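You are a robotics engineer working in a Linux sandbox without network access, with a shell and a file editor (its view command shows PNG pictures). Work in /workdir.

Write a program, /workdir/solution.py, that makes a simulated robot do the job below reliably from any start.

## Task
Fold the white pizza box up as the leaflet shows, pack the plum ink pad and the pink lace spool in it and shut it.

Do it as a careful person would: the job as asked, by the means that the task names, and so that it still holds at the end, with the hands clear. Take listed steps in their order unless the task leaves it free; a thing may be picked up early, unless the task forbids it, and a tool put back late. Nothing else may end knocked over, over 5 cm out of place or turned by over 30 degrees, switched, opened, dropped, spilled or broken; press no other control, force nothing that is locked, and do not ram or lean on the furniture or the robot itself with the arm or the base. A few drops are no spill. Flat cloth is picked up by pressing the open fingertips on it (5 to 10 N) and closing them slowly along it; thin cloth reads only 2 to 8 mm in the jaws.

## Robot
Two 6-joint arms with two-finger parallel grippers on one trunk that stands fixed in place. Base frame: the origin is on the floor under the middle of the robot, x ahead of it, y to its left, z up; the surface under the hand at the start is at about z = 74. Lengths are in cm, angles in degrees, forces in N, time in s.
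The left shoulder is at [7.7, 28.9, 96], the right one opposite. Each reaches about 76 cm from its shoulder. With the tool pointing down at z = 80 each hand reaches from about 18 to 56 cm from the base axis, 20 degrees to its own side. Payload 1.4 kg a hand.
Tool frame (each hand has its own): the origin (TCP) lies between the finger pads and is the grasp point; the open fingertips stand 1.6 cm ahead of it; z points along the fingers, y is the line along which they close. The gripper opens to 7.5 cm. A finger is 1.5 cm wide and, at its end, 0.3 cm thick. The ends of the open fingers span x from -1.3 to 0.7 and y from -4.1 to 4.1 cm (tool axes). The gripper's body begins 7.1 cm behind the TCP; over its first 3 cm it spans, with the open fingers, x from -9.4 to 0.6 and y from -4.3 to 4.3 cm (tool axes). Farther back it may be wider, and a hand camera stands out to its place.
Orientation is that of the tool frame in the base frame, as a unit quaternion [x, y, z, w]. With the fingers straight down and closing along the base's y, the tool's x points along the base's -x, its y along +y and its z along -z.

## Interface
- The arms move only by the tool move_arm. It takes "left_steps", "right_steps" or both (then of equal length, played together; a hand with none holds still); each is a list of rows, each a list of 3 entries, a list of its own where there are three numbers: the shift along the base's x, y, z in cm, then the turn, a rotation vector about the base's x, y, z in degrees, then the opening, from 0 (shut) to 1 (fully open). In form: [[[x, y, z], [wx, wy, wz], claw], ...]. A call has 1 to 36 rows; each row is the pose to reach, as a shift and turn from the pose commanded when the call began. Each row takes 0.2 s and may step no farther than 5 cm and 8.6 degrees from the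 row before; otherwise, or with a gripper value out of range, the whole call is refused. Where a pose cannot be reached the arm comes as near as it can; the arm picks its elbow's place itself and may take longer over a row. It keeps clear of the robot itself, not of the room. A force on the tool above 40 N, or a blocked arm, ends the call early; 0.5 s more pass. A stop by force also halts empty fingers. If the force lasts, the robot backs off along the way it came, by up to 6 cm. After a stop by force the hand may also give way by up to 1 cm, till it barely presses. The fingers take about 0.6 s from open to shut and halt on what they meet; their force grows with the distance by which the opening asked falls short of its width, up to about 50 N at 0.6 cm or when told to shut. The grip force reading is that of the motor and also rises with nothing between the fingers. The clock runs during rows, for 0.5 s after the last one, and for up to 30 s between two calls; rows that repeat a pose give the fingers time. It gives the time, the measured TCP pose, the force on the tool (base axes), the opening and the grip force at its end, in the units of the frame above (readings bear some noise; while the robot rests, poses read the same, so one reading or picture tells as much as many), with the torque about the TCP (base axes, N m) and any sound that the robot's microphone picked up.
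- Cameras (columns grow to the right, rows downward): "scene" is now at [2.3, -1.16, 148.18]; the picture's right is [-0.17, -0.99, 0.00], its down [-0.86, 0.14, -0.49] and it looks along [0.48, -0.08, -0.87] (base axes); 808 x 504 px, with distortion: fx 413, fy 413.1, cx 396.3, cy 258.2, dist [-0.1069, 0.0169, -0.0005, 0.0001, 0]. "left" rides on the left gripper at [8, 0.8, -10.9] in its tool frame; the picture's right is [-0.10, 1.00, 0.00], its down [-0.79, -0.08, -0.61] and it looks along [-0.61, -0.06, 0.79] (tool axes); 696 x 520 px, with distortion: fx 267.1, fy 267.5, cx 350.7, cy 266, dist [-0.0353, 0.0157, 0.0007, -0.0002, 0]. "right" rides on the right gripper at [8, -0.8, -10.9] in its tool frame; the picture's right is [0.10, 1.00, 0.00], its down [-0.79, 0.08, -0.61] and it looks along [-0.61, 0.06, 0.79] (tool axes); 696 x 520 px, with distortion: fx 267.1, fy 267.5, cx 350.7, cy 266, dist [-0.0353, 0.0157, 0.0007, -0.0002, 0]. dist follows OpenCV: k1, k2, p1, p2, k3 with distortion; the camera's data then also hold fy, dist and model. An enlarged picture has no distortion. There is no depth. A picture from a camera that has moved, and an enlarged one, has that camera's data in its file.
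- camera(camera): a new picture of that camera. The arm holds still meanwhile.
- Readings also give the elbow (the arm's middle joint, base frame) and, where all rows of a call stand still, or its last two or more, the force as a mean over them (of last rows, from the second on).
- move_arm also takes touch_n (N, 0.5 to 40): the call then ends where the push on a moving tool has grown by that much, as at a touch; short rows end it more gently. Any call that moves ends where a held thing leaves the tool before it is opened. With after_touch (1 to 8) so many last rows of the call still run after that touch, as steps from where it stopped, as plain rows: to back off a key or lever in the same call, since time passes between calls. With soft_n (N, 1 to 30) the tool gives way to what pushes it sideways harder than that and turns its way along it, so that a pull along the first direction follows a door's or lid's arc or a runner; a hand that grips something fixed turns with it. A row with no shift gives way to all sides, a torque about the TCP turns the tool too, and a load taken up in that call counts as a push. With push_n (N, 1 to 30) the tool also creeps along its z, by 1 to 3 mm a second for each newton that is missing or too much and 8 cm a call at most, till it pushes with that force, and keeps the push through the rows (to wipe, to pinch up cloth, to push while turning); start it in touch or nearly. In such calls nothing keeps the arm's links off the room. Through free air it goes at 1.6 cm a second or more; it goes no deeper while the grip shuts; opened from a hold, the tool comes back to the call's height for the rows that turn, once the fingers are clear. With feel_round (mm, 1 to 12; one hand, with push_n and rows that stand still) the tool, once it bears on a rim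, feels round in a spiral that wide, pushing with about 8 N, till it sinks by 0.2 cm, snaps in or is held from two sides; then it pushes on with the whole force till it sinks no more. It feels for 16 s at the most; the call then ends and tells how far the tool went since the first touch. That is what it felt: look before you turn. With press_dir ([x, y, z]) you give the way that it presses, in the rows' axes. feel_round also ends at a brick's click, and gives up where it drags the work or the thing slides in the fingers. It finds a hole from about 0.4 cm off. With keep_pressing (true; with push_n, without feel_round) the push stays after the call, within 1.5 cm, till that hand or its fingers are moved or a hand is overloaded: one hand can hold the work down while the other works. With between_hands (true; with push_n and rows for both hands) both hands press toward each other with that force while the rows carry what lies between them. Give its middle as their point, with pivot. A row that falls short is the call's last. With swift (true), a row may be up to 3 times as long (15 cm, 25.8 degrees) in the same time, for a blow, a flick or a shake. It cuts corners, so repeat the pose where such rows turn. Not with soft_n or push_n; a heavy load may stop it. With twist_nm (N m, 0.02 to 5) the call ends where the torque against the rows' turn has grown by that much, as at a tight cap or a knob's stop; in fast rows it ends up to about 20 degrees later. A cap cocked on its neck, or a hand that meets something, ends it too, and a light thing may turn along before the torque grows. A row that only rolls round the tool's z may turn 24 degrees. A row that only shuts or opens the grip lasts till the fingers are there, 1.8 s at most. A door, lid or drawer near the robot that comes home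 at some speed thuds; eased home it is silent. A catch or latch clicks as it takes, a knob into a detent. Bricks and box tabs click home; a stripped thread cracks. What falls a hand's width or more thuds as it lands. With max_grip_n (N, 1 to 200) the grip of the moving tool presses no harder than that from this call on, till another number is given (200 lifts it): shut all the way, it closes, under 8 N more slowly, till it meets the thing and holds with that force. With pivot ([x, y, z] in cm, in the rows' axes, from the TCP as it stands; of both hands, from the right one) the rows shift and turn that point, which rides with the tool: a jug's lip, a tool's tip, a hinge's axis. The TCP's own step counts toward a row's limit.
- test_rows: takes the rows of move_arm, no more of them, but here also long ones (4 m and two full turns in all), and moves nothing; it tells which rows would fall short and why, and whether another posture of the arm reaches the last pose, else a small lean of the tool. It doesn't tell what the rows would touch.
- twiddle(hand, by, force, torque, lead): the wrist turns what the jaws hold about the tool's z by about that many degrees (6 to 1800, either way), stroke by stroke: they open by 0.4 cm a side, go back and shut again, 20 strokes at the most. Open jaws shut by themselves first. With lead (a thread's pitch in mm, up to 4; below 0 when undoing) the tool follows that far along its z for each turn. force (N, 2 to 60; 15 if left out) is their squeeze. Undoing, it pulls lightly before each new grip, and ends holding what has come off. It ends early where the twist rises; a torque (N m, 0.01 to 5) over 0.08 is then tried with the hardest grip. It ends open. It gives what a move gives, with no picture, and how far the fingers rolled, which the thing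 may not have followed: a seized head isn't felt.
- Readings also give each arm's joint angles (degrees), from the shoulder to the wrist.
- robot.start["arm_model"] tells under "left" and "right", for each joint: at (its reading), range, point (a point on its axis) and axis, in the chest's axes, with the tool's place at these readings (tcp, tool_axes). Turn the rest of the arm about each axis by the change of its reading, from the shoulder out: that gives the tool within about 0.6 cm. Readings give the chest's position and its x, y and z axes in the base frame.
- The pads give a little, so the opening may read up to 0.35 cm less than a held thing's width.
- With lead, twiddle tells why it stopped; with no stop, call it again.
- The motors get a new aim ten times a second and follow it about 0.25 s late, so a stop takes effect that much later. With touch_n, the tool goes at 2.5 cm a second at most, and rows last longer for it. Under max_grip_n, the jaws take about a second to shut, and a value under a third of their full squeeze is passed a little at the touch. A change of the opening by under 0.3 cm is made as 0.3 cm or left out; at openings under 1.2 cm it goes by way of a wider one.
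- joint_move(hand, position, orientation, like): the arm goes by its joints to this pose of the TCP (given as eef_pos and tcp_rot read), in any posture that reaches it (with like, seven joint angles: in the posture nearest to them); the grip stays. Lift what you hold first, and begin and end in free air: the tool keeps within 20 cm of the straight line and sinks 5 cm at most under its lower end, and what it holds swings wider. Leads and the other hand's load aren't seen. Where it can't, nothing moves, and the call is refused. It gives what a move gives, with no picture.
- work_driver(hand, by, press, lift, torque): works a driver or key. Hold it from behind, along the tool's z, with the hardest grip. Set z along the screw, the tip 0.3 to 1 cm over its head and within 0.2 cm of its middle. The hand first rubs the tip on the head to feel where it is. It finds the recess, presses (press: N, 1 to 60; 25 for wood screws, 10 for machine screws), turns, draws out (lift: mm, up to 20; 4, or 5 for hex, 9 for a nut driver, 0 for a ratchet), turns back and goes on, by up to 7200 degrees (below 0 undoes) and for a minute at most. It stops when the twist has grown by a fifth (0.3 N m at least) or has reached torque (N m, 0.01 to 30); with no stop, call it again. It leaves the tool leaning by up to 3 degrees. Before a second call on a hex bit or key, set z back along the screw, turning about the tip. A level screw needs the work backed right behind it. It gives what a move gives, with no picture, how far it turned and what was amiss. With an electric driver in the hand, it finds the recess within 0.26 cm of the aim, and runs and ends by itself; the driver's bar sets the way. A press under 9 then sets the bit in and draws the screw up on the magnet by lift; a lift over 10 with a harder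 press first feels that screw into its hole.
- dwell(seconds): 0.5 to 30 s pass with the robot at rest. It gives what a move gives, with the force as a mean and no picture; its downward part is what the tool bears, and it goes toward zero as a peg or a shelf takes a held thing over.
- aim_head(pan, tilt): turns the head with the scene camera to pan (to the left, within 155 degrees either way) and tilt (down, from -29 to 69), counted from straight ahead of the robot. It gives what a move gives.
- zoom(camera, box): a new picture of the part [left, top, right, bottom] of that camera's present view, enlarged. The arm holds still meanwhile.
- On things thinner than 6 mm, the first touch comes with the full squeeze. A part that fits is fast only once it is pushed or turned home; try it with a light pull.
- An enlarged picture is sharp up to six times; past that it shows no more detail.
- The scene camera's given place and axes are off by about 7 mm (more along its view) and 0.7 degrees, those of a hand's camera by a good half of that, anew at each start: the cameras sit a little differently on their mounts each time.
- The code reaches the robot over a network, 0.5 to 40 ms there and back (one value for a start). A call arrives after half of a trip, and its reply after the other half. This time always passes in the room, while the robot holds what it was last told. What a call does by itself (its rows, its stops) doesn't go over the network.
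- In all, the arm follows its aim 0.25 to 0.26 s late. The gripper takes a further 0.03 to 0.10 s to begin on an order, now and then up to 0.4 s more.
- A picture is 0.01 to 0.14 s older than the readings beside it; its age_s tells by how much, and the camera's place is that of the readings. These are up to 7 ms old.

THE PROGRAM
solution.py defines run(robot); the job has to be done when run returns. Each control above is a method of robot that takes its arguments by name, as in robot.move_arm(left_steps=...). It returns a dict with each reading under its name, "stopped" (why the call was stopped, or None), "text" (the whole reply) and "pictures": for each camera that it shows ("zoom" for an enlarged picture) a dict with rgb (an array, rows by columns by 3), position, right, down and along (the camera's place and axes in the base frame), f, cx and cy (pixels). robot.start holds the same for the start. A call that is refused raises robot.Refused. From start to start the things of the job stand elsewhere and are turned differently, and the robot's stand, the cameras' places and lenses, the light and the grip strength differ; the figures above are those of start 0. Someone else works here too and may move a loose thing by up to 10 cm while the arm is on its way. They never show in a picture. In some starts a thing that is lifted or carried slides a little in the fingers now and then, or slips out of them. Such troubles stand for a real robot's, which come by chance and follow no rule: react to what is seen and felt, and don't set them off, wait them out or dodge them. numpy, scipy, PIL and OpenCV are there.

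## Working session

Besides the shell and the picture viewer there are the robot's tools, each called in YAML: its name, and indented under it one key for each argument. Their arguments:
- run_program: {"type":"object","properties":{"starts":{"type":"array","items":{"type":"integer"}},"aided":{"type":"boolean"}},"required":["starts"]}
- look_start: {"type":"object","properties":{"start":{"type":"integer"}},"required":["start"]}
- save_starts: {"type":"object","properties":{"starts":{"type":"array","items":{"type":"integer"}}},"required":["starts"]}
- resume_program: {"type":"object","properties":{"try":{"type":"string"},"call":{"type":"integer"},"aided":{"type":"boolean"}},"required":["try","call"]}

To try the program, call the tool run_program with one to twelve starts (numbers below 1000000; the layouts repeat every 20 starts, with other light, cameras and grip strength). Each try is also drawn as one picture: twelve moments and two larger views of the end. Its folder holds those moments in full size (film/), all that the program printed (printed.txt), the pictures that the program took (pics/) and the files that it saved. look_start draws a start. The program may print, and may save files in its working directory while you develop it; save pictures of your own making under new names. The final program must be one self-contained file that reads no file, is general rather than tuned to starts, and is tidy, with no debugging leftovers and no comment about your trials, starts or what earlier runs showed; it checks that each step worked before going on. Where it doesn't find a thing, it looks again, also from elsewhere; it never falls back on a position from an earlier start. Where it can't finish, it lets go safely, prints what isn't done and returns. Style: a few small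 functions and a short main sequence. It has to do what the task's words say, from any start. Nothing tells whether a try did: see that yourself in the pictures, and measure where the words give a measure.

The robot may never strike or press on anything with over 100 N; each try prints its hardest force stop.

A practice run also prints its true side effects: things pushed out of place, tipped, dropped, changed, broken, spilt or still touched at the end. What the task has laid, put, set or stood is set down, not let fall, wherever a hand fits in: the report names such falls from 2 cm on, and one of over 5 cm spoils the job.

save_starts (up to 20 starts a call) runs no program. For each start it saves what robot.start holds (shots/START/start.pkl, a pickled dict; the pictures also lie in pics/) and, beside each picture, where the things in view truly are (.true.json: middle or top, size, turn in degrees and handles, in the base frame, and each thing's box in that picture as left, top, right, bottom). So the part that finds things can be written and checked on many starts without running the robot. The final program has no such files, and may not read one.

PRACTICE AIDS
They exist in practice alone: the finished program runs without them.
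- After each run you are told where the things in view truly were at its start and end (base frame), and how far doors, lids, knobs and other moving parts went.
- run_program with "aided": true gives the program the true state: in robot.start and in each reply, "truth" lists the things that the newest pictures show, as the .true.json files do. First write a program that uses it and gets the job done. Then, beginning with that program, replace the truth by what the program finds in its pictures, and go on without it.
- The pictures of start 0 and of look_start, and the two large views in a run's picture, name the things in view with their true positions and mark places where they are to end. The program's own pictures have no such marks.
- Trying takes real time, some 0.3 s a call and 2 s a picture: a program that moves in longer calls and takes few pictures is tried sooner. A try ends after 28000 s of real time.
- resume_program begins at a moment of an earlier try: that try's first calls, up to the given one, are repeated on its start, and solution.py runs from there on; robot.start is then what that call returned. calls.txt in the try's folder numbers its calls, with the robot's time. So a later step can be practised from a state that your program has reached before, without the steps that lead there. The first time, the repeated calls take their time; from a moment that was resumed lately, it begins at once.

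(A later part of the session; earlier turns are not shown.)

```bash
cd /workdir && cat src/e_folding.py
```

```text
# ---------------------------------------------------------------- the tray

def hold_down(cell, hand, u, v, lean, force, tilt=0, azimuth=90):
    """Pins the blank to the table with the shut fingers."""
    R, depth = attitude(azimuth * SIGN[hand], lean, tilt), 0.1
    cell.go(hand, cell.swing(hand, cell.way((u, v, 9), R)))
    cell.make_sure()
    cell.go(hand, [cell.way((u, v, w), R) for w in (1.2, 0.6, CARD - depth, CARD - depth)])
    for _ in range(4):
        cell.hold = Hold(hand, cell.way((u, v, CARD - depth), R, force=force))
        cell.go(hand, [cell.hold.way], cm=0.4)
        lack = cell.feel(hand, TIP)[1][2] - force[2]
        if abs(lack) < 2.5:
            break
        depth += np.clip(lack / 30, -0.25, 0.25)


def let_go(cell):
    hand, way = cell.hold
    lifted = [way._replace(p=way.p + w * UP, force=np.zeros(3)) for w in (0.1, 1, 9)]
    cell.go(hand, lifted[:2], cm=0.5)
    cell.hold = None
    cell.go(hand, lifted[2:])
    cell.park(hand)


def stop_holding(cell):
    cell.park(OTHER[cell.hold.hand])
    let_go(cell)


def lift_edge(cell, hand, hinge, outward, edge, azimuth, lean, pushes, top):
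    """Presses a finger's pad against a cut edge, which lies so far out from a crease and so high, and swings it up."""
    R, finger = facing(azimuth, lean, 5, outward)
    length, flat = math.hypot(*edge), edge[1] < 1

    def at(angle, out=0.1, up=0.0, push=0.0, down=0.0):
        c, n = cs(angle + math.degrees(math.atan2(edge[1], edge[0])))
        along, across = c * outward + n * UP, c * UP - n * outward
        bending = np.interp(angle, (0, 13, 40), (0, 29, 41)) / length if push else 0
        point = hinge + (length + out) * along + (up - edge[1] + 0.5 * (not flat)) * UP
        return cell.way(point, R, 6, finger, bending * across - push * along - flat * down * UP)

    cell.go(hand, cell.swing(hand, at(0, 0.9, 8)) + [at(0, 0.9, 1)])
    if flat:
        cell.touch(hand, at(0, 0.9))
    cell.go(hand, [at(0, 0.9, 0.5), at(0, 0.8, 0.2), at(0, 0.7, down=4)], cm=0.6)
    cell.go(hand, [at(0, push=newton, down=4) for newton in np.linspace(1, pushes[0], 7)], cm=1)
    cell.go(hand, [at(top * share, push=np.interp(share, (0, 1), pushes)) for share in np.linspace(0, 1, 19) ** 1.3], cm=2)
    cell.wait(3)
    holder, pin = cell.hold
    cell.move({hand: [at(top, 0, push=pushes[1] / 2), at(top, 0), at(top - 15, 0.5), at(top - 25, 2.5, 1), at(top - 25, 2.5, 7)],
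               holder: [pin._replace(force=share * pin.force) for share in (0.9, 0.7, 0.4)]}, cm=2)


def side_hand(s):
    return "left" if s > 0 else "right"


def crease_side(cell, s, attempt):
    """Pins a side and swings the rest of the blank up by its opposite edge, which leaves the side raised a little."""
    hand, (c, n) = side_hand(-s), cs(max(cell.angles[SIDE[-s]], 0))
    hold_down(cell, side_hand(s), 9.7 * s, -4, 36, (-3 * s, 0, -14), tilt=10)
    lift_edge(cell, hand, (8.65 * s, -4, 0), -s * X, (17.3 + 4.8 * c, 4.8 * n), 90 * SIGN[hand], 38, (9.5 + attempt, 8.5 + attempt), 44 + 2 * s)
    stop_holding(cell)
    cell.look(SIDE[-s], **{SIDE[s]: 16})


def beside(cell, s, out, w, opening, push=0.0, tilt=0.0):
    """The inner fingertip of a side's hand, so far out from that side's foot and so high."""
    hand = side_hand(s)
    R, finger = facing(90 * SIGN[hand], 38, tilt, s * X)
    return cell.way((s * (8.9 + out), 0.3 * SIGN[hand], w), R, opening, -finger, (-s * push, 0, 0))


def under_edge(cell, s, angle, out=0.0, up=0.0, push=0.0):
    """The fingertip below a side's edge, as far below as the table lets it at the start."""
    c, n = cs(angle)
    below = min(4.8 * cs(cell.angles[SIDE[s]])[1] - 0.15, 1.6)
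    return beside(cell, s, 4.8 * c + 0.14 * n + 0.3 * below + out, 4.8 * n - below + up, np.interp(angle, (30, 80), (0, 3)), push)


def bend_side(cell, s, attempt):
    """Bends a creased side till a fingertip fits well under it."""
    hand, start, at = side_hand(s), cell.angles[SIDE[s]], partial(under_edge, cell, s)
    hold_down(cell, OTHER[hand], -1.6 * s, 0, 38, (5 * s, 0, -19), tilt=10)
    cell.go(hand, cell.swing(hand, at(start, 0.9, 7)) + [at(start, 0.9, 2.5)])
    cell.go(hand, [at(start, 0.9), at(start, push=3), *(at(angle, push=9.5 + attempt) for angle in np.linspace(start + 4, 62, 8))], cm=1)
    cell.wait(4)
    cell.go(hand, [at(52, push=3), at(38), at(28, 1), at(28, 1, 7)], cm=1)
    stop_holding(cell)
    cell.look(**{SIDE[s]: 50 if s > 0 else 30})


def raise_side(cell, s, attempt):
    """Pushes a side over, well beyond upright, so that it springs back to upright."""
    hand, start, top, at = side_hand(s), cell.angles[SIDE[s]], 153.5 + 2 * attempt, partial(under_edge, cell, s)

    def on_face(angle):
        c, n = np.array(cs(angle - 2)) * (np.interp(angle, (115, 145), (3.2, 3.9)) - 0.15 * attempt)
        return beside(cell, s, c, 0.14 + n, 3, tilt=np.interp(angle, (92, 135), (0, 14)))

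    hold_down(cell, OTHER[hand], -4 * s, 0, 38, (2.5 * s, 0, -19), tilt=10)
    cell.go(hand, cell.swing(hand, beside(cell, s, 5.6, 9, 0)) + [beside(cell, s, 5.6, 2.5, 0)])
    cell.go(hand, [beside(cell, s, 5.5, 0.6, 0), at(start, 0.7), *(at(angle, push=min(1 + (angle - start) / 6, 5)) for angle in np.linspace(start, 90, 9))], cm=1)
    for _ in range(22):    # the arm is too soft to follow the arc blindly
        tip, force = cell.feel(hand, on_face(90).tip)
        u, _, w = (tip - cell.box[0]) @ cell.box[1]
        angle = math.degrees(math.atan2(w - 0.14, s * u - 8.9)) + 2
        if angle > top - 1.5 or np.linalg.norm(force) > 21:
            break
        force = cell.box[1] @ (force @ cell.box[1][:, 0], 0, min(force[2], 0))
        cell.go(hand, [on_face(min(angle + np.interp(angle, (125, 140), (12, 5)), top))._replace(force=force)], cm=0.6)
    cell.wait(8)
    cell.go(hand, [on_face(angle) for angle in np.linspace(top - 12, 90, 5)] + [at(84, 0.8, 0.7), at(84, 0.8, 6)], cm=1.5)
    stop_holding(cell)
    cell.look(**{SIDE[s]: 92, ear_name(s, "left"): -30, ear_name(s, "right"): -30})
    if cell.angles[SIDE[s]] < 66:    # the finger has passed over it, so it may lie lower than it looks
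        cell.angles[SIDE[s]] = 14


def ear_name(s, hand):
    return f"{SIDE[s]} {'front' if hand == 'left' else 'back'} ear"


def fold_ear(cell, s, hand, attempt):
    """Grips an ear from above and twists it in."""
    t, wall, now = SIGN[hand], cell.angles[SIDE[s]], cell.angles[ear_name(s, hand)]
    start, top = max(now, 0 if s > 0 else 22), 153 + attempt
    reach, aside = cs(now - start)    # an ear that stands out backward is drawn in by the closing fingers

    def at(angle, opening=0.0, up=0.0, loose=0.0):
        along, across = (np.array([-s * n, t * c, 0]) for c, n in (cs(angle), cs(angle + 90)))
        azimuth = math.degrees(math.atan2(along[1], along[0]))
        R, out = (attitude(azimuth, 20), 5.1 - 0.5 * loose) if s > 0 else (attitude(azimuth + 180), 3.6 - loose * max(4.6 - 5 * reach, 1.3))
        side = cell.box[0] + cell.box[1] @ (8.65 * s, 7.58 * t, 0), cell.box[1] @ turn(-s * (1.5 + loose * (wall - 91.5)) * Y)
        return way_in(side, (2.4 + up) * UP + out * along + loose * 3 * aside * across, R, opening)

    hold_down(cell, OTHER[hand], 0, -16.5 * t, 30, (0, 0, -8))
    cell.go(hand, cell.swing(hand, at(start, 7, 6, 1)) + [at(start, 7, 0, 1)])
    cell.go(hand, [at(start, 2 + 5 * share, 0, share) for share in (0.9, 0.75, 0.6, 0.4, 0.2, 0, 0)], max_grip_n=200)
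    cell.go(hand, [at(start)] * 2, max_grip_n=20)
    cell.go(hand, [at(angle) for angle in np.linspace(start, top, 19)], deg=8)
    cell.wait(6)
    cell.go(hand, [at(angle) for angle in np.linspace(top, 93, 8)] + [at(93, 2.5)] * 4 + [at(93, 2.5, 6)], deg=8)
    stop_holding(cell)
    cell.look(SIDE[s], **{ear_name(s, hand): 91})


def before_front(cell, v, w, opening, tilt, side, force=(0, 0), u=-1, lean=17):
    """The left hand across the front wall, with its outer (1) or inner (-1) fingertip at v, w."""
    R, outer = facing(180, lean, tilt, Y)
    return cell.way((u, v, w), R, opening, side * outer, (0, *force))


def outside_front(front, r):
    """The point (v, w) on the front wall's outside that lies r from its foot."""
    c, n = cs(front)
    return 7.9 + r * c + CARD / 2 * n, CARD / 2 + r * n - CARD / 2 * c


def lift_front(cell, attempt):
    hold_down(cell, "right", 0, -4.5, 38, (0, 4, -16))
    lift_edge(cell, "left", (0, 13.2, 0), Y, (4.75, 0), 180, 25, (14.5 + attempt, 9 + attempt), 46 + 2 * attempt)
    stop_holding(cell)
    cell.look(inner=20)


def raise_front(cell, attempt):
    """Slides a finger under the lifted edge and on under the front wall, and stands that up."""
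    def at(v, w, tilt=62, force=(0, 0)):
        return before_front(cell, v, w, 6, tilt, 1, force, lean=12)

    def rising(front, share=1.0):
        r, moment = np.interp(front, (8, 35), (6.0, 4.1)), np.interp(front, (0, 13, 40, 90), (0, 25, 35, 40))
        force = share * moment / r * np.array(cs(front + 90 + np.interp(front, (25, 45), (25, 5))))
        return at(*outside_front(front, r), np.interp(front, (25, 80), (62, 45)), force)

    hold_down(cell, "right", -0.5, -1, 36, (0, 5, -17), -24, 140)
    cell.go("left", cell.swing("left", at(20, 8)) + [at(20, 1.7)])
    cell.go("left", [at(20, 0.1, force=(0, -1 - attempt)), at(17, 0.1, force=(-1, -1 - attempt)), at(14.1, 0.1, force=(-2, 0))], cm=1)
    cell.go("left", [rising(front) for front in np.linspace(5, 92, 18)], cm=1)
    cell.wait(7)
    cell.go("left", [rising(80, 0.4), rising(60, 0), rising(40, 0), at(17, 6, 55), at(21, 11, 45)], cm=1.2)
    stop_holding(cell)
    cell.look("inner", front=48)


def roll_front(cell, attempt):
    """One finger backs the front wall, the other sweeps the inner wall over and down, and the palm presses its tabs home."""
    def at(v, w, opening, tilt, force=(0, 0), u=-4.5, part=HEEL):
        R, outer = facing(180, np.interp(tilt, (10, 50), (-25, -5)), tilt, Y)
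        return cell.way((u, v, w), R, opening, outer, (0, *force), part)

    def press(inward, *stops):
        cell.go("left", [at(8.04, w, opening, 0, (-inward, -down), 6.3, PALM) for w, opening, down in stops for _ in range(4)], cm=0.6)

    sweep = ((3.3, 4.7, 62, (-10, -4)), (3.3, 4.5, 45, (-8, -7)), (3.3, 4.1, 30, (-7, -8)), (3.3, 3.7, 15, (-7, -8)),
             (3.2, 3.4, 0, (-7, -8)), (2.7, 3.3, 0, (-7, -8)), (2.2, 3.0, 0, (-7, -8)))
    hold_down(cell, "right", -1.5, -3.5, 36, (0, 4, -15), -24, 140)
    cell.go("left", cell.swing("left", at(22, 8, 4, 56)) + [at(20, 2.2, 4, 62)], max_grip_n=200)
    cell.go("left", [at(15.5, 2.2, 4, 62, (-1, 0)), at(12, 2.9, 4.4, 62, (-4, 0)), at(9.5, 3.3, 4.7, 62, (-6, -1))], cm=0.8)
    for _ in range(4):    # till its creases have softened, the wall shoves the ears in and jams on them
        cell.go("left", [at(8.04, *stop) for stop in sweep for _ in range(2)], cm=0.8, deg=5)
        if cell.miss("left", at(8.04, *sweep[-1])) < 1.4:
            break
        cell.wait(3)
        cell.go("left", [at(8.6, *stop[:3], (-2, 0)) for stop in sweep[-2::-1]], cm=1.2)
    else:
        raise Stopped("the inner wall does not go over")
    with suppress(Stopped):    # a stop by force only ends a press; working the jaws under it lets the creases give
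        press(6, (5.3, 2.7, 12), (5.15, 2.7, 20), (5.05, 2.7, 27))
        press(8, (5.05, 3.5, 27), (5.05, 3.5, 27), (5.05, 2.3, 27), (5.05, 2.3, 27), (5.3, 2.6, 5))
    press(1, (5.3, 2.6, 4))
    let_go(cell)
    for hardest in (24, 27, 30, 33):
        with suppress(Stopped):
            press(1, (5.4, 2.2, 1), (5.5, 1.6, 0), (5.5, 0.85, 0), (5.5, 0.85, 0))
            gap = 0.85 if cell.width("left") < 0.92 else 0.3    # squeeze harder if the tabs stick on the floor short of their slots
            press(1, (5.5, gap, 0), (5.5, gap, 0), (5.3, gap, 9), (5.15, gap, 16), (5.05, gap, hardest), (5.05, gap, hardest), (5.05, 1.3, hardest))
            for opening in (0.7, 1.3, 0.88, 1.3):
                if not cell.clicks:
                    press(3, (5, opening, hardest + 2), (5, opening, hardest + 2))
            if cell.clicks:
                press(1, (5.05, 1.8, 27), (5.05, 1.8, 27), (5.3, 1.8, 6))
        if cell.clicks:
            break
    cell.go("left", [at(8.4, *stop) for stop in ((2.1, 2, 0), (2.2, 3.5, 3), (2.4, 5, 6), (2.8, 6, 10), (4.5, 6, 20), (7, 6, 25), (12, 6, 25))], cm=1.5)
    cell.park("left")
    cell.angles.update(top=85, inner=95, far=90, near=90)
    cell.look(front=90)


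def drag(cell, place):
    """Slides the blank over the table under two fingertips, which trail behind the wrists."""
    start = place_of(cell.box)
    x, _, yaw = (start + place) / 2
    spots = {hand: (np.clip(39 - x + v * cs(yaw)[1], -6, 6), v) for hand, v in (("left", 5.5), ("right", -15.5))}

    def spot(hand, place):
        return np.array([*place[:2], 0]) + turn(place[2] * UP) @ (*spots[hand], 0)

    def at(hand, share, w, pull=0.0, push=0.0):
        shift = spot(hand, place) - spot(hand, start)
        ahead = shift / max(np.linalg.norm(shift), 1.0)
        R = turn(13 * np.cross(UP, ahead)) @ attitude(115 * SIGN[hand], 16)
        return way_in(WORLD, spot(hand, start + share * (place - start)) + w * UP, R, force=pull * ahead - push * UP)

    shortest, longest = sorted(np.linalg.norm(spot(hand, place) - spot(hand, start)) for hand in HANDS)
    if shortest < 0.4 * longest:    # it does not turn about a fingertip that stands still, so this is only the first half of a detour
        place = (start + place) / 2 + [0, 4 if start[1] < 5 else -4, 0]
    cell.move({hand: cell.swing(hand, at(hand, 0, 9)) for hand in HANDS})
    cell.make_sure()
    cell.move({hand: [at(hand, 0, 1)] for hand in HANDS})
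    for hand in HANDS:
        cell.touch(hand, at(hand, 0, CARD))
    cell.move({hand: [at(hand, share, CARD, 6.5, 9) for share in (*np.linspace(0, 1, 11), 1)] + [at(hand, 1, CARD, 0, 4)]
               for hand in HANDS}, cm=1.2)
    cell.move({hand: [at(hand, 1, w) for w in (1, 9)] for hand in HANDS})
    cell.park(*HANDS)
    cell.box = box_at(*place)
    cell.look()


# ---------------------------------------------------------------- the lid

def on_wall(cell, opening=0.0, up=0.0, box=None):
    """The left hand astride the front wall or, till that is locked, astride the near side."""
    if not cell.clicks:
        R = turn((cell.angles["near"] - 90) * Y)
        return way_in(box or cell.box, (2.6 + up) * R[:, 2] - 8.65 * X, R @ attitude(90, 10), opening)
    depth = 1.3 if len(cell.items) == 2 else 2.4    # clear of what is packed
    return way_in(box or cell.box, (-1, 7.56, depth + up), attitude(180, 10), opening)


def pinch_wall(cell):
    if not cell.pinch:
        cell.go("left", cell.swing("left", on_wall(cell, 4, 8)))
        cell.make_sure()
        cell.go("left", [on_wall(cell, 4)] + [on_wall(cell)] * 5, max_grip_n=200)
        if cell.clicks:
            cell.check_grip("left", "front wall", 0.95, 0.55)
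    cell.pinch = on_wall(cell)
    cell.go("left", [cell.pinch])


def release_wall(cell):
    if cell.pinch:
        loose, cell.pinch = cell.pinch._replace(opening=3), None
        cell.go("left", [loose] * 3 + [loose._replace(p=loose.p + 8 * UP)])
        cell.park("left")
        cell.look()


def carry(cell, place):
    """Takes the box to a place by one of its walls, or drags it there till the near side stands."""
    if cell.angles["near"] < 75:
        return drag(cell, place)
    pinch_wall(cell)
    cell.go("left", [on_wall(cell, box=box_at(*stop)) for stop in np.linspace(place_of(cell.box), place, 6)[1:]], cm=1.5, deg=4)
    cell.box = box_at(*place)
    cell.pinch = on_wall(cell)
    if not cell.clicks or cell.look("back", "lid") > 1.5:
        release_wall(cell)


def behind(cell, v, w, tilt, opening=0.0, force=(0, 0), side=1):
    """The right hand lying flat behind the box, with its lower fingertip at v, w."""
    R, lower = facing(180, 12, tilt, -Y)
    return cell.way((0, v, w), R, opening, side * lower, (0, *force))


def outside_lid(back, lid, r, out):
    """The point (v, w) that lies r along the lid and out beyond its middle layer, and the lid's normal."""
    (cb, nb), (c, n) = cs(back), cs(back + lid)
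    return np.array([-7.9 - 4.8 * cb - r * c - out * n, 0.14 + 4.8 * nb + r * n - out * c]), np.array([n, c])


def raise_back(cell, attempt):
    """Tips the tray forward to get the right hand under the lid, and pushes the back wall upright."""
    def tipped(angle):
        R, edge = turn(-angle * X), np.array([0, 8.04, 0])
        return on_wall(cell, box=(cell.box[0] + cell.box[1] @ (edge - R @ edge), cell.box[1] @ R))

    def on_lid(back, lid, r, tilt=72, out=0.0, push=0.0, slide=0.0):
        point, normal = outside_lid(back, lid, r, 0.3 + out)
        return behind(cell, *point, tilt, force=push * normal + slide * normal[::-1] * [-1, 1])

    end = 16 if cell.angles["flap"] < 20 else 12.5
    pinch_wall(cell)
    cell.go("left", [tipped(angle) for angle in (5, 10, 15)], deg=3)
    cell.go("right", cell.swing("right", behind(cell, -38, 14, 65)) + [behind(cell, -36, 6.5, 72), behind(cell, -27.5, 6.5, 72)])
    cell.move({"left": [tipped(angle) for angle in (12, 8, 4, 0)], "right": [on_lid(12, 12, end), on_lid(15, 15, end)]}, cm=1.5, deg=3)
    cell.go("right", [on_lid(25, 20, end, push=1.5), on_lid(35, 25, end, push=1.5)], cm=2)
    cell.go("right", [on_lid(back, 25, r, push=30 / (r + 4.5), slide=-1) for back, r in ((45, 10), (50, 7), (55, 4))], cm=2)
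    cell.go("right", [on_lid(back, 25, 3.5, 65, push=4.5) for back in (64, 73, 82, 91)], cm=1)
    cell.wait(7)
    cell.go("right", [on_lid(back, 20, 3.5, 70) for back in (80, 65, 50)]
            + [on_lid(45, 20, 3.5, 70, 3), behind(cell, -32, 9, 65), cell.way((0, -34, 20), attitude(200, 20))], cm=2)
    cell.park("right")
    cell.look(back=43, lid=3)


def astride(cell, panel, angles, point, heading, flip, opening):
    """Fingers on both faces of a panel; the point and the fingers' heading are those on the flat blank."""
    R, t = folded({**cell.angles, **angles})[panel]
    along = np.array([*cs(heading), 0])
    return cell.way(R @ (*point, 0) + t, R @ np.column_stack([np.cross(flip * UP, along), flip * UP, along]), opening)


def fold_wing(cell, s, attempt):
    """Grips a wing from the lid's end and twists it in."""
    wing, back, lid = SIDE[s] + " wing", cell.angles["back"], cell.angles["lid"]
    start, r, heading = max(15, cell.angles[wing]), 2.9, 90 + 16 * s
    top = 156 if start < 60 else 160
    rest = 0.66 * (top - 14)

    def at(angle, opening=0.0, out=0.0, loose=0.0, share=1.0):
        now = {"lid": lid + share * (60 - back - lid), wing: angle}
        way = astride(cell, wing, now, (s * (8.2 + r), -24.2) - out * np.array(cs(heading)), heading, s, opening)
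        slack = r * (cs(angle)[1] - cs(cell.angles[wing])[1])
        return way._replace(p=way.p - loose * slack * cell.box[1] @ folded(cell.angles)["lid"][0][:, 2])

    pinch_wall(cell)
    cell.go("right", cell.swing("right", at(start, 7, 7, 1, 0)) + [at(start, 7, 0, 1, 0)])
    cell.go("right", [at(start, 7 * share, 0, share, 0) for share in (1, 0.75, 0.5, 0.25, 0, 0, 0)], max_grip_n=200)
    cell.go("right", [at(start + share * (top - start), share=share) for share in np.linspace(0, 1, 20)], deg=8)
    cell.wait(11)
    cell.go("right", [at(angle) for angle in np.linspace(top, rest, 9)] + [at(rest, 2.5)] * 4 + [at(rest, 2.5, 5.5)], deg=8)
    cell.park("right")
    cell.look("back", "lid", **{wing: 90})


def fold_flap(cell, attempt):
    """Bends the flap just so far that it stays springy: it holds the lid shut by pressing on the front wall."""
    start, top = np.array([cell.angles[name] for name in ("back", "lid", "flap")]), 105 + 5 * attempt
    bent, rest = np.array([40, 0, top]), np.array([start[0], 5, 0.66 * (top - 14)])

    def at(angles, opening=0.0, out=0.0):
        return astride(cell, "flap", dict(zip(("back", "lid", "flap"), angles)), (1, -29.1 - out), 58, 1, opening)

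    pinch_wall(cell)
    cell.go("right", cell.swing("right", at(start, 6, 4.5)) + [at(start, 6)] + [at(start)] * 5, max_grip_n=200)
    cell.go("right", [at(angles) for angles in np.linspace(start, bent, 19)], cm=2)
    cell.wait(7)
    cell.go("right", [at(angles) for angles in np.linspace(bent, rest, 9)] + [at(rest, 4)] * 4 + [at(rest, 4, 9)], cm=2)
    cell.park("right")
    cell.look("back", "lid", flap=60)


def shut(cell, attempt):
    """The right hand swings back wall and lid over; the left backs the tray, then tucks the flap in."""
    def backing(push=0.0, v=8.04, w=4.3, opening=1.0):
        return before_front(cell, v, w, opening, 65, 1, (-push, 0), 0, 12)

    def swinging(lid, push, down, back=90, out=0.0):
        """The upper fingertip on the lid and, where it can reach it, the lower one on the back wall."""
        (cb, nb), (c, n) = cs(back), cs(lid)
        tilt = math.degrees(math.acos(-(0.14 - 0.14 * c + 1.14 * n) / OPEN)) - lid + 90 - back
        lower = np.array([-7.9 - 3.66 * cb - 0.14 * nb, 0.14 + 3.66 * nb - 0.14 * cb])
        hinge, normal = outside_lid(back, lid, 0, 0.3)
        behind_wall = (lower + OPEN * np.array(cs(72)) - hinge) @ normal / normal[0] if tilt > 72 else 0
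        return behind(cell, lower[0] - behind_wall - out, lower[1], min(tilt, 72), OPEN, (push, -down))

    def tucking(lid, flap, out=0.0, push=0.0):
        R, t = folded({"back": 90, "lid": lid, "flap": flap})["flap"]
        _, v, w = R @ (0, -np.interp(flap, (60, 107), (30.1, 30.4)), -0.2) + t
        return backing(push, v + out, max(w, 5.5), 0)

    def give_up(why, lid, **angles):
        cell.move({"left": [backing(v=11, w=9), before_front(cell, 14, 12, 1, 40, 1)],
                   "right": [swinging(lid, 0, 0), swinging(lid / 2, 0, 0), swinging(lid / 2, 0, 0, 50, 1), behind(cell, -32, 6, 72, OPEN)]}, cm=1.5)
        cell.angles.update(back=50, lid=0.7 * lid, **angles)
        raise Stopped(why)

    release_wall(cell)
    back, lid, flap = min(cell.angles["back"], 80), np.clip(cell.angles["lid"], 2, 55), min(cell.angles["flap"], 65)
    cell.go("left", cell.swing("left", before_front(cell, 12, 9, 1, 40, 1, u=0, lean=12)))
    cell.make_sure()
    cell.go("right", cell.swing("right", behind(cell, -34, 12, 60, OPEN)))
    cell.move({"left": [backing(v=10, w=3.5), backing(v=8.2)],
               "right": [behind(cell, -32, 5, 72, OPEN), behind(cell, -25, 2.8, 72, OPEN), swinging(lid, 0, 0, back, 1)]}, cm=2)
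    shares = np.linspace(0, 1, 7)
    cell.move({"left": [backing(2.5 * share) for share in shares],
               "right": [swinging(max(lid, 13 * share), 2.5 * share, 1.2 * share, back + share * (90 - back)) for share in shares]})
    cell.go("right", [swinging(angle, 3, 2.5) for angle in np.linspace(max(lid, 18), 56, 9)], cm=0.5, deg=4)
    if np.linalg.norm(cell.feel("right", TIP)[1]) > 15:
        give_up("a wing has caught on its side wall", 35, **{side + " wing": 80 for side in SIDE.values()})
    ajar = 65 - 3 * min(attempt, 2)
    cell.go("right", [swinging(angle, 3, 2.5) for angle in (ajar / 2 + 28, ajar)], cm=0.5, deg=4)
    cell.move({"left": [backing(2), backing(), backing(v=9, opening=0), backing(v=11, w=6, opening=0), tucking(65, flap, 3.5), tucking(65, flap, 1)],
               "right": [swinging(ajar, 2, 3), swinging(ajar, 0, 3)]}, cm=1.2)
    cell.move({"left": [tucking(65, flap + (107 - flap) * share, push=5 * share) for share in shares],
               "right": [swinging(ajar, 5 * share, 2) for share in shares]})
    lids = (68, 71, 74, 76, 78, 79, 79)
    cell.move({"left": [tucking(angle, 107, push=4) for angle in lids], "right": [swinging(angle + (angle - 65) / 7, 4, 5) for angle in lids]})
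    if cell.miss("left", tucking(79, 107)) > 1.5 or np.linalg.norm(cell.feel("right", TIP)[1]) > 19:
        give_up("the flap has caught on the front wall", 62)
    cell.move({"left": [backing(2, 6.9, 5.6, 0), backing(0, 7.6, 5.8, 0), backing(0, 10, 6.5, 0), before_front(cell, 14, 12, 1, 40, 1)],
               "right": [swinging(81, 1, 5), swinging(81, -1, 6), swinging(81, 0, 6)]}, cm=1.5)
    cell.go("right", [swinging(angle, 1, down) for angle, down in ((83, 7), (86, 8), (89, 10), (92, 12), (92, 14))], cm=0.5, deg=4)
    cell.wait(8)
    cell.go("right", [behind(cell, -8.2, 3.8, 8, OPEN, (0, -8)), behind(cell, -8.5, 4.2, 8, OPEN), behind(cell, -9.3, 5, 8, OPEN),
                      behind(cell, -22, 16, 30, OPEN)], cm=1)
    cell.park(*HANDS)
    cell.wait(5)
    cell.look(back=88, lid=94, flap=85)
    if cell.angles["back"] < 70:    # it has sprung open, and was looked for too far from where it is
        cell.look(back=52, lid=54, flap=55)
```

```bash
cd /workdir && ls runs/128_start4005 runs/128_start4005/pics | head -150; tail -130 runs/128_start4005/calls.txt | cut -c1-160
```

```text
runs/128_start4005:
calls.txt
film
film.png
pics
printed.txt
solution.py

runs/128_start4005/pics:
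000_left.json
000_left.png
000_right.json
000_right.png
000_scene.json
000_scene.png
006_scene.json
006_scene.png
007_zoom.json
007_zoom.png
008_zoom.json
008_zoom.png
011_left.json
011_left.png
013_left.json
013_left.png
015_left.json
015_left.png
018_left.json
018_left.png
020_left.json
020_left.png
023_left.json
023_left.png
025_left.json
025_left.png
028_left.json
028_left.png
030_left.json
030_left.png
033_left.json
033_left.png
035_left.json
035_left.png
038_left.json
038_left.png
040_left.json
040_left.png
043_left.json
043_left.png
046_zoom.json
046_zoom.png
049_right.json
049_right.png
051_right.json
051_right.png
053_right.json
053_right.png
056_right.json
056_right.png
058_right.json
058_right.png
061_right.json
061_right.png
063_right.json
063_right.png
066_right.json
066_right.png
068_right.json
068_right.png
071_right.json
071_right.png
073_right.json
073_right.png
076_right.json
076_right.png
078_right.json
078_right.png
081_right.json
081_right.png
083_zoom.json
083_zoom.png
085_zoom.json
085_zoom.png
086_zoom.json
086_zoom.png
089_zoom.json
089_zoom.png
101_zoom.json
101_zoom.png
104_zoom.json
104_zoom.png
128_zoom.json
128_zoom.png
131_zoom.json
131_zoom.png
152_zoom.json
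152_zoom.png
155_zoom.json
155_zoom.png
170_zoom.json
170_zoom.png
173_zoom.json
173_zoom.png
188_zoom.json
188_zoom.png
190_zoom.json
190_zoom.png
212_zoom.json
212_zoom.png
215_zoom.json
215_zoom.png
238_zoom.json
238_zoom.png
240_zoom.json
240_zoom.png
258_zoom.json
258_zoom.png
260_zoom.json
260_zoom.png
277_zoom.json
277_zoom.png
279_zoom.json
279_zoom.png
285_zoom.json
285_zoom.png
287_zoom.json
287_zoom.png
304_zoom.json
304_zoom.png
306_zoom.json
306_zoom.png
321_zoom.json
321_zoom.png
323_zoom.json
323_zoom.png
340_zoom.json
340_zoom.png
343_zoom.json
343_zoom.png
349_zoom.json
349_zoom.png
351_zoom.json
351_zoom.png
365_zoom.json
365_zoom.png
367_zoom.json
367_zoom.png
394_zoom.json
394_zoom.png
396_zoom.json
330 780.1 s move_arm
331 781.2 s move_arm
332 785.7 s move_arm
333 786.5 s joint_move
334 788.7 s move_arm
335 791.6 s move_arm
336 792.4 s move_arm
337 799.1 s move_arm
338 802.6 s move_arm
339 805.5 s move_arm
340 808.3 s move_arm
341 809.0 s joint_move
342 809.0 s zoom
343 815.6 s move_arm
344 815.6 s zoom
345 819.4 s move_arm
346 820.1 s move_arm
347 821.7 s move_arm
348 821.7 s zoom
349 824.7 s move_arm
350 826.4 s move_arm
351 831.7 s move_arm
352 833.9 s move_arm
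353 835.6 s move_arm
354 837.7 s move_arm
355 839.8 s move_arm
356 847.3 s dwell
357 853.0 s move_arm
358 854.9 s move_arm
359 855.7 s joint_move
360 855.7 s zoom
361 861.6 s move_arm
362 864.1 s move_arm
363 864.1 s zoom
364 868.1 s move_arm
365 873.2 s move_arm
366 875.1 s move_arm
367 879.7 s move_arm
368 891.2 s dwell
369 895.0 s move_arm
370 898.5 s move_arm
371 898.5 s zoom
372 904.8 s move_arm
373 906.4 s move_arm
374 906.4 s zoom
375 910.3 s move_arm
376 914.6 s move_arm
377 916.5 s move_arm
378 921.1 s move_arm
379 932.6 s dwell
380 936.3 s move_arm
381 939.6 s move_arm
382 939.6 s zoom
383 944.5 s move_arm
384 946.2 s move_arm
385 946.2 s zoom
386 948.7 s move_arm
387 954.3 s move_arm
388 958.6 s move_arm
389 966.1 s dwell
390 970.4 s move_arm
391 973.6 s move_arm
392 973.6 s zoom
393 978.3 s move_arm
394 979.8 s move_arm
395 979.8 s zoom
396 985.6 s move_arm
397 988.8 s move_arm
398 988.8 s zoom
399 990.0 s zoom
400 994.8 s move_arm
401 994.8 s camera
402 996.9 s move_arm
403 1000.4 s move_arm
404 1008.2 s move_arm
405 1009.3 s move_arm
406 1010.6 s move_arm
407 1012.0 s move_arm
408 1014.1 s move_arm
409 1017.6 s move_arm
410 1017.6 s zoom
411 1020.0 s zoom
412 1020.1 s zoom
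413 1024.7 s move_arm
414 1024.7 s camera
415 1027.0 s move_arm
416 1030.7 s move_arm
417 1032.5 s move_arm
418 1033.8 s move_arm
419 1035.1 s move_arm
420 1037.4 s move_arm
421 1041.1 s move_arm
422 1041.1 s zoom
423 1043.4 s zoom
424 1043.6 s zoom
425 1048.1 s move_arm
426 1048.1 s camera
427 1050.4 s move_arm
428 1054.1 s move_arm
429 1055.9 s move_arm
430 1057.2 s move_arm
431 1058.5 s move_arm
432 1060.7 s move_arm
433 1064.4 s move_arm
434 1064.4 s zoom
435 1067.2 s zoom
436 1067.3 s zoom
437 1072.0 s move_arm
438 1072.0 s camera
439 1074.3 s move_arm
440 1078.0 s move_arm
441 1079.8 s move_arm
442 1081.1 s move_arm
443 1082.4 s move_arm
444 1084.5 s move_arm
445 1088.3 s move_arm
446 1088.3 s zoom
447 1091.4 s zoom
448 1091.5 s zoom
449 1096.0 s move_arm
450 1096.0 s camera
451 1098.3 s move_arm
452 1101.8 s move_arm
453 1103.6 s move_arm
454 1105.0 s move_arm
455 1106.3 s move_arm
456 1108.4 s move_arm
457 1112.3 s move_arm
458 1113.0 s move_arm
459 1113.7 s move_arm
```

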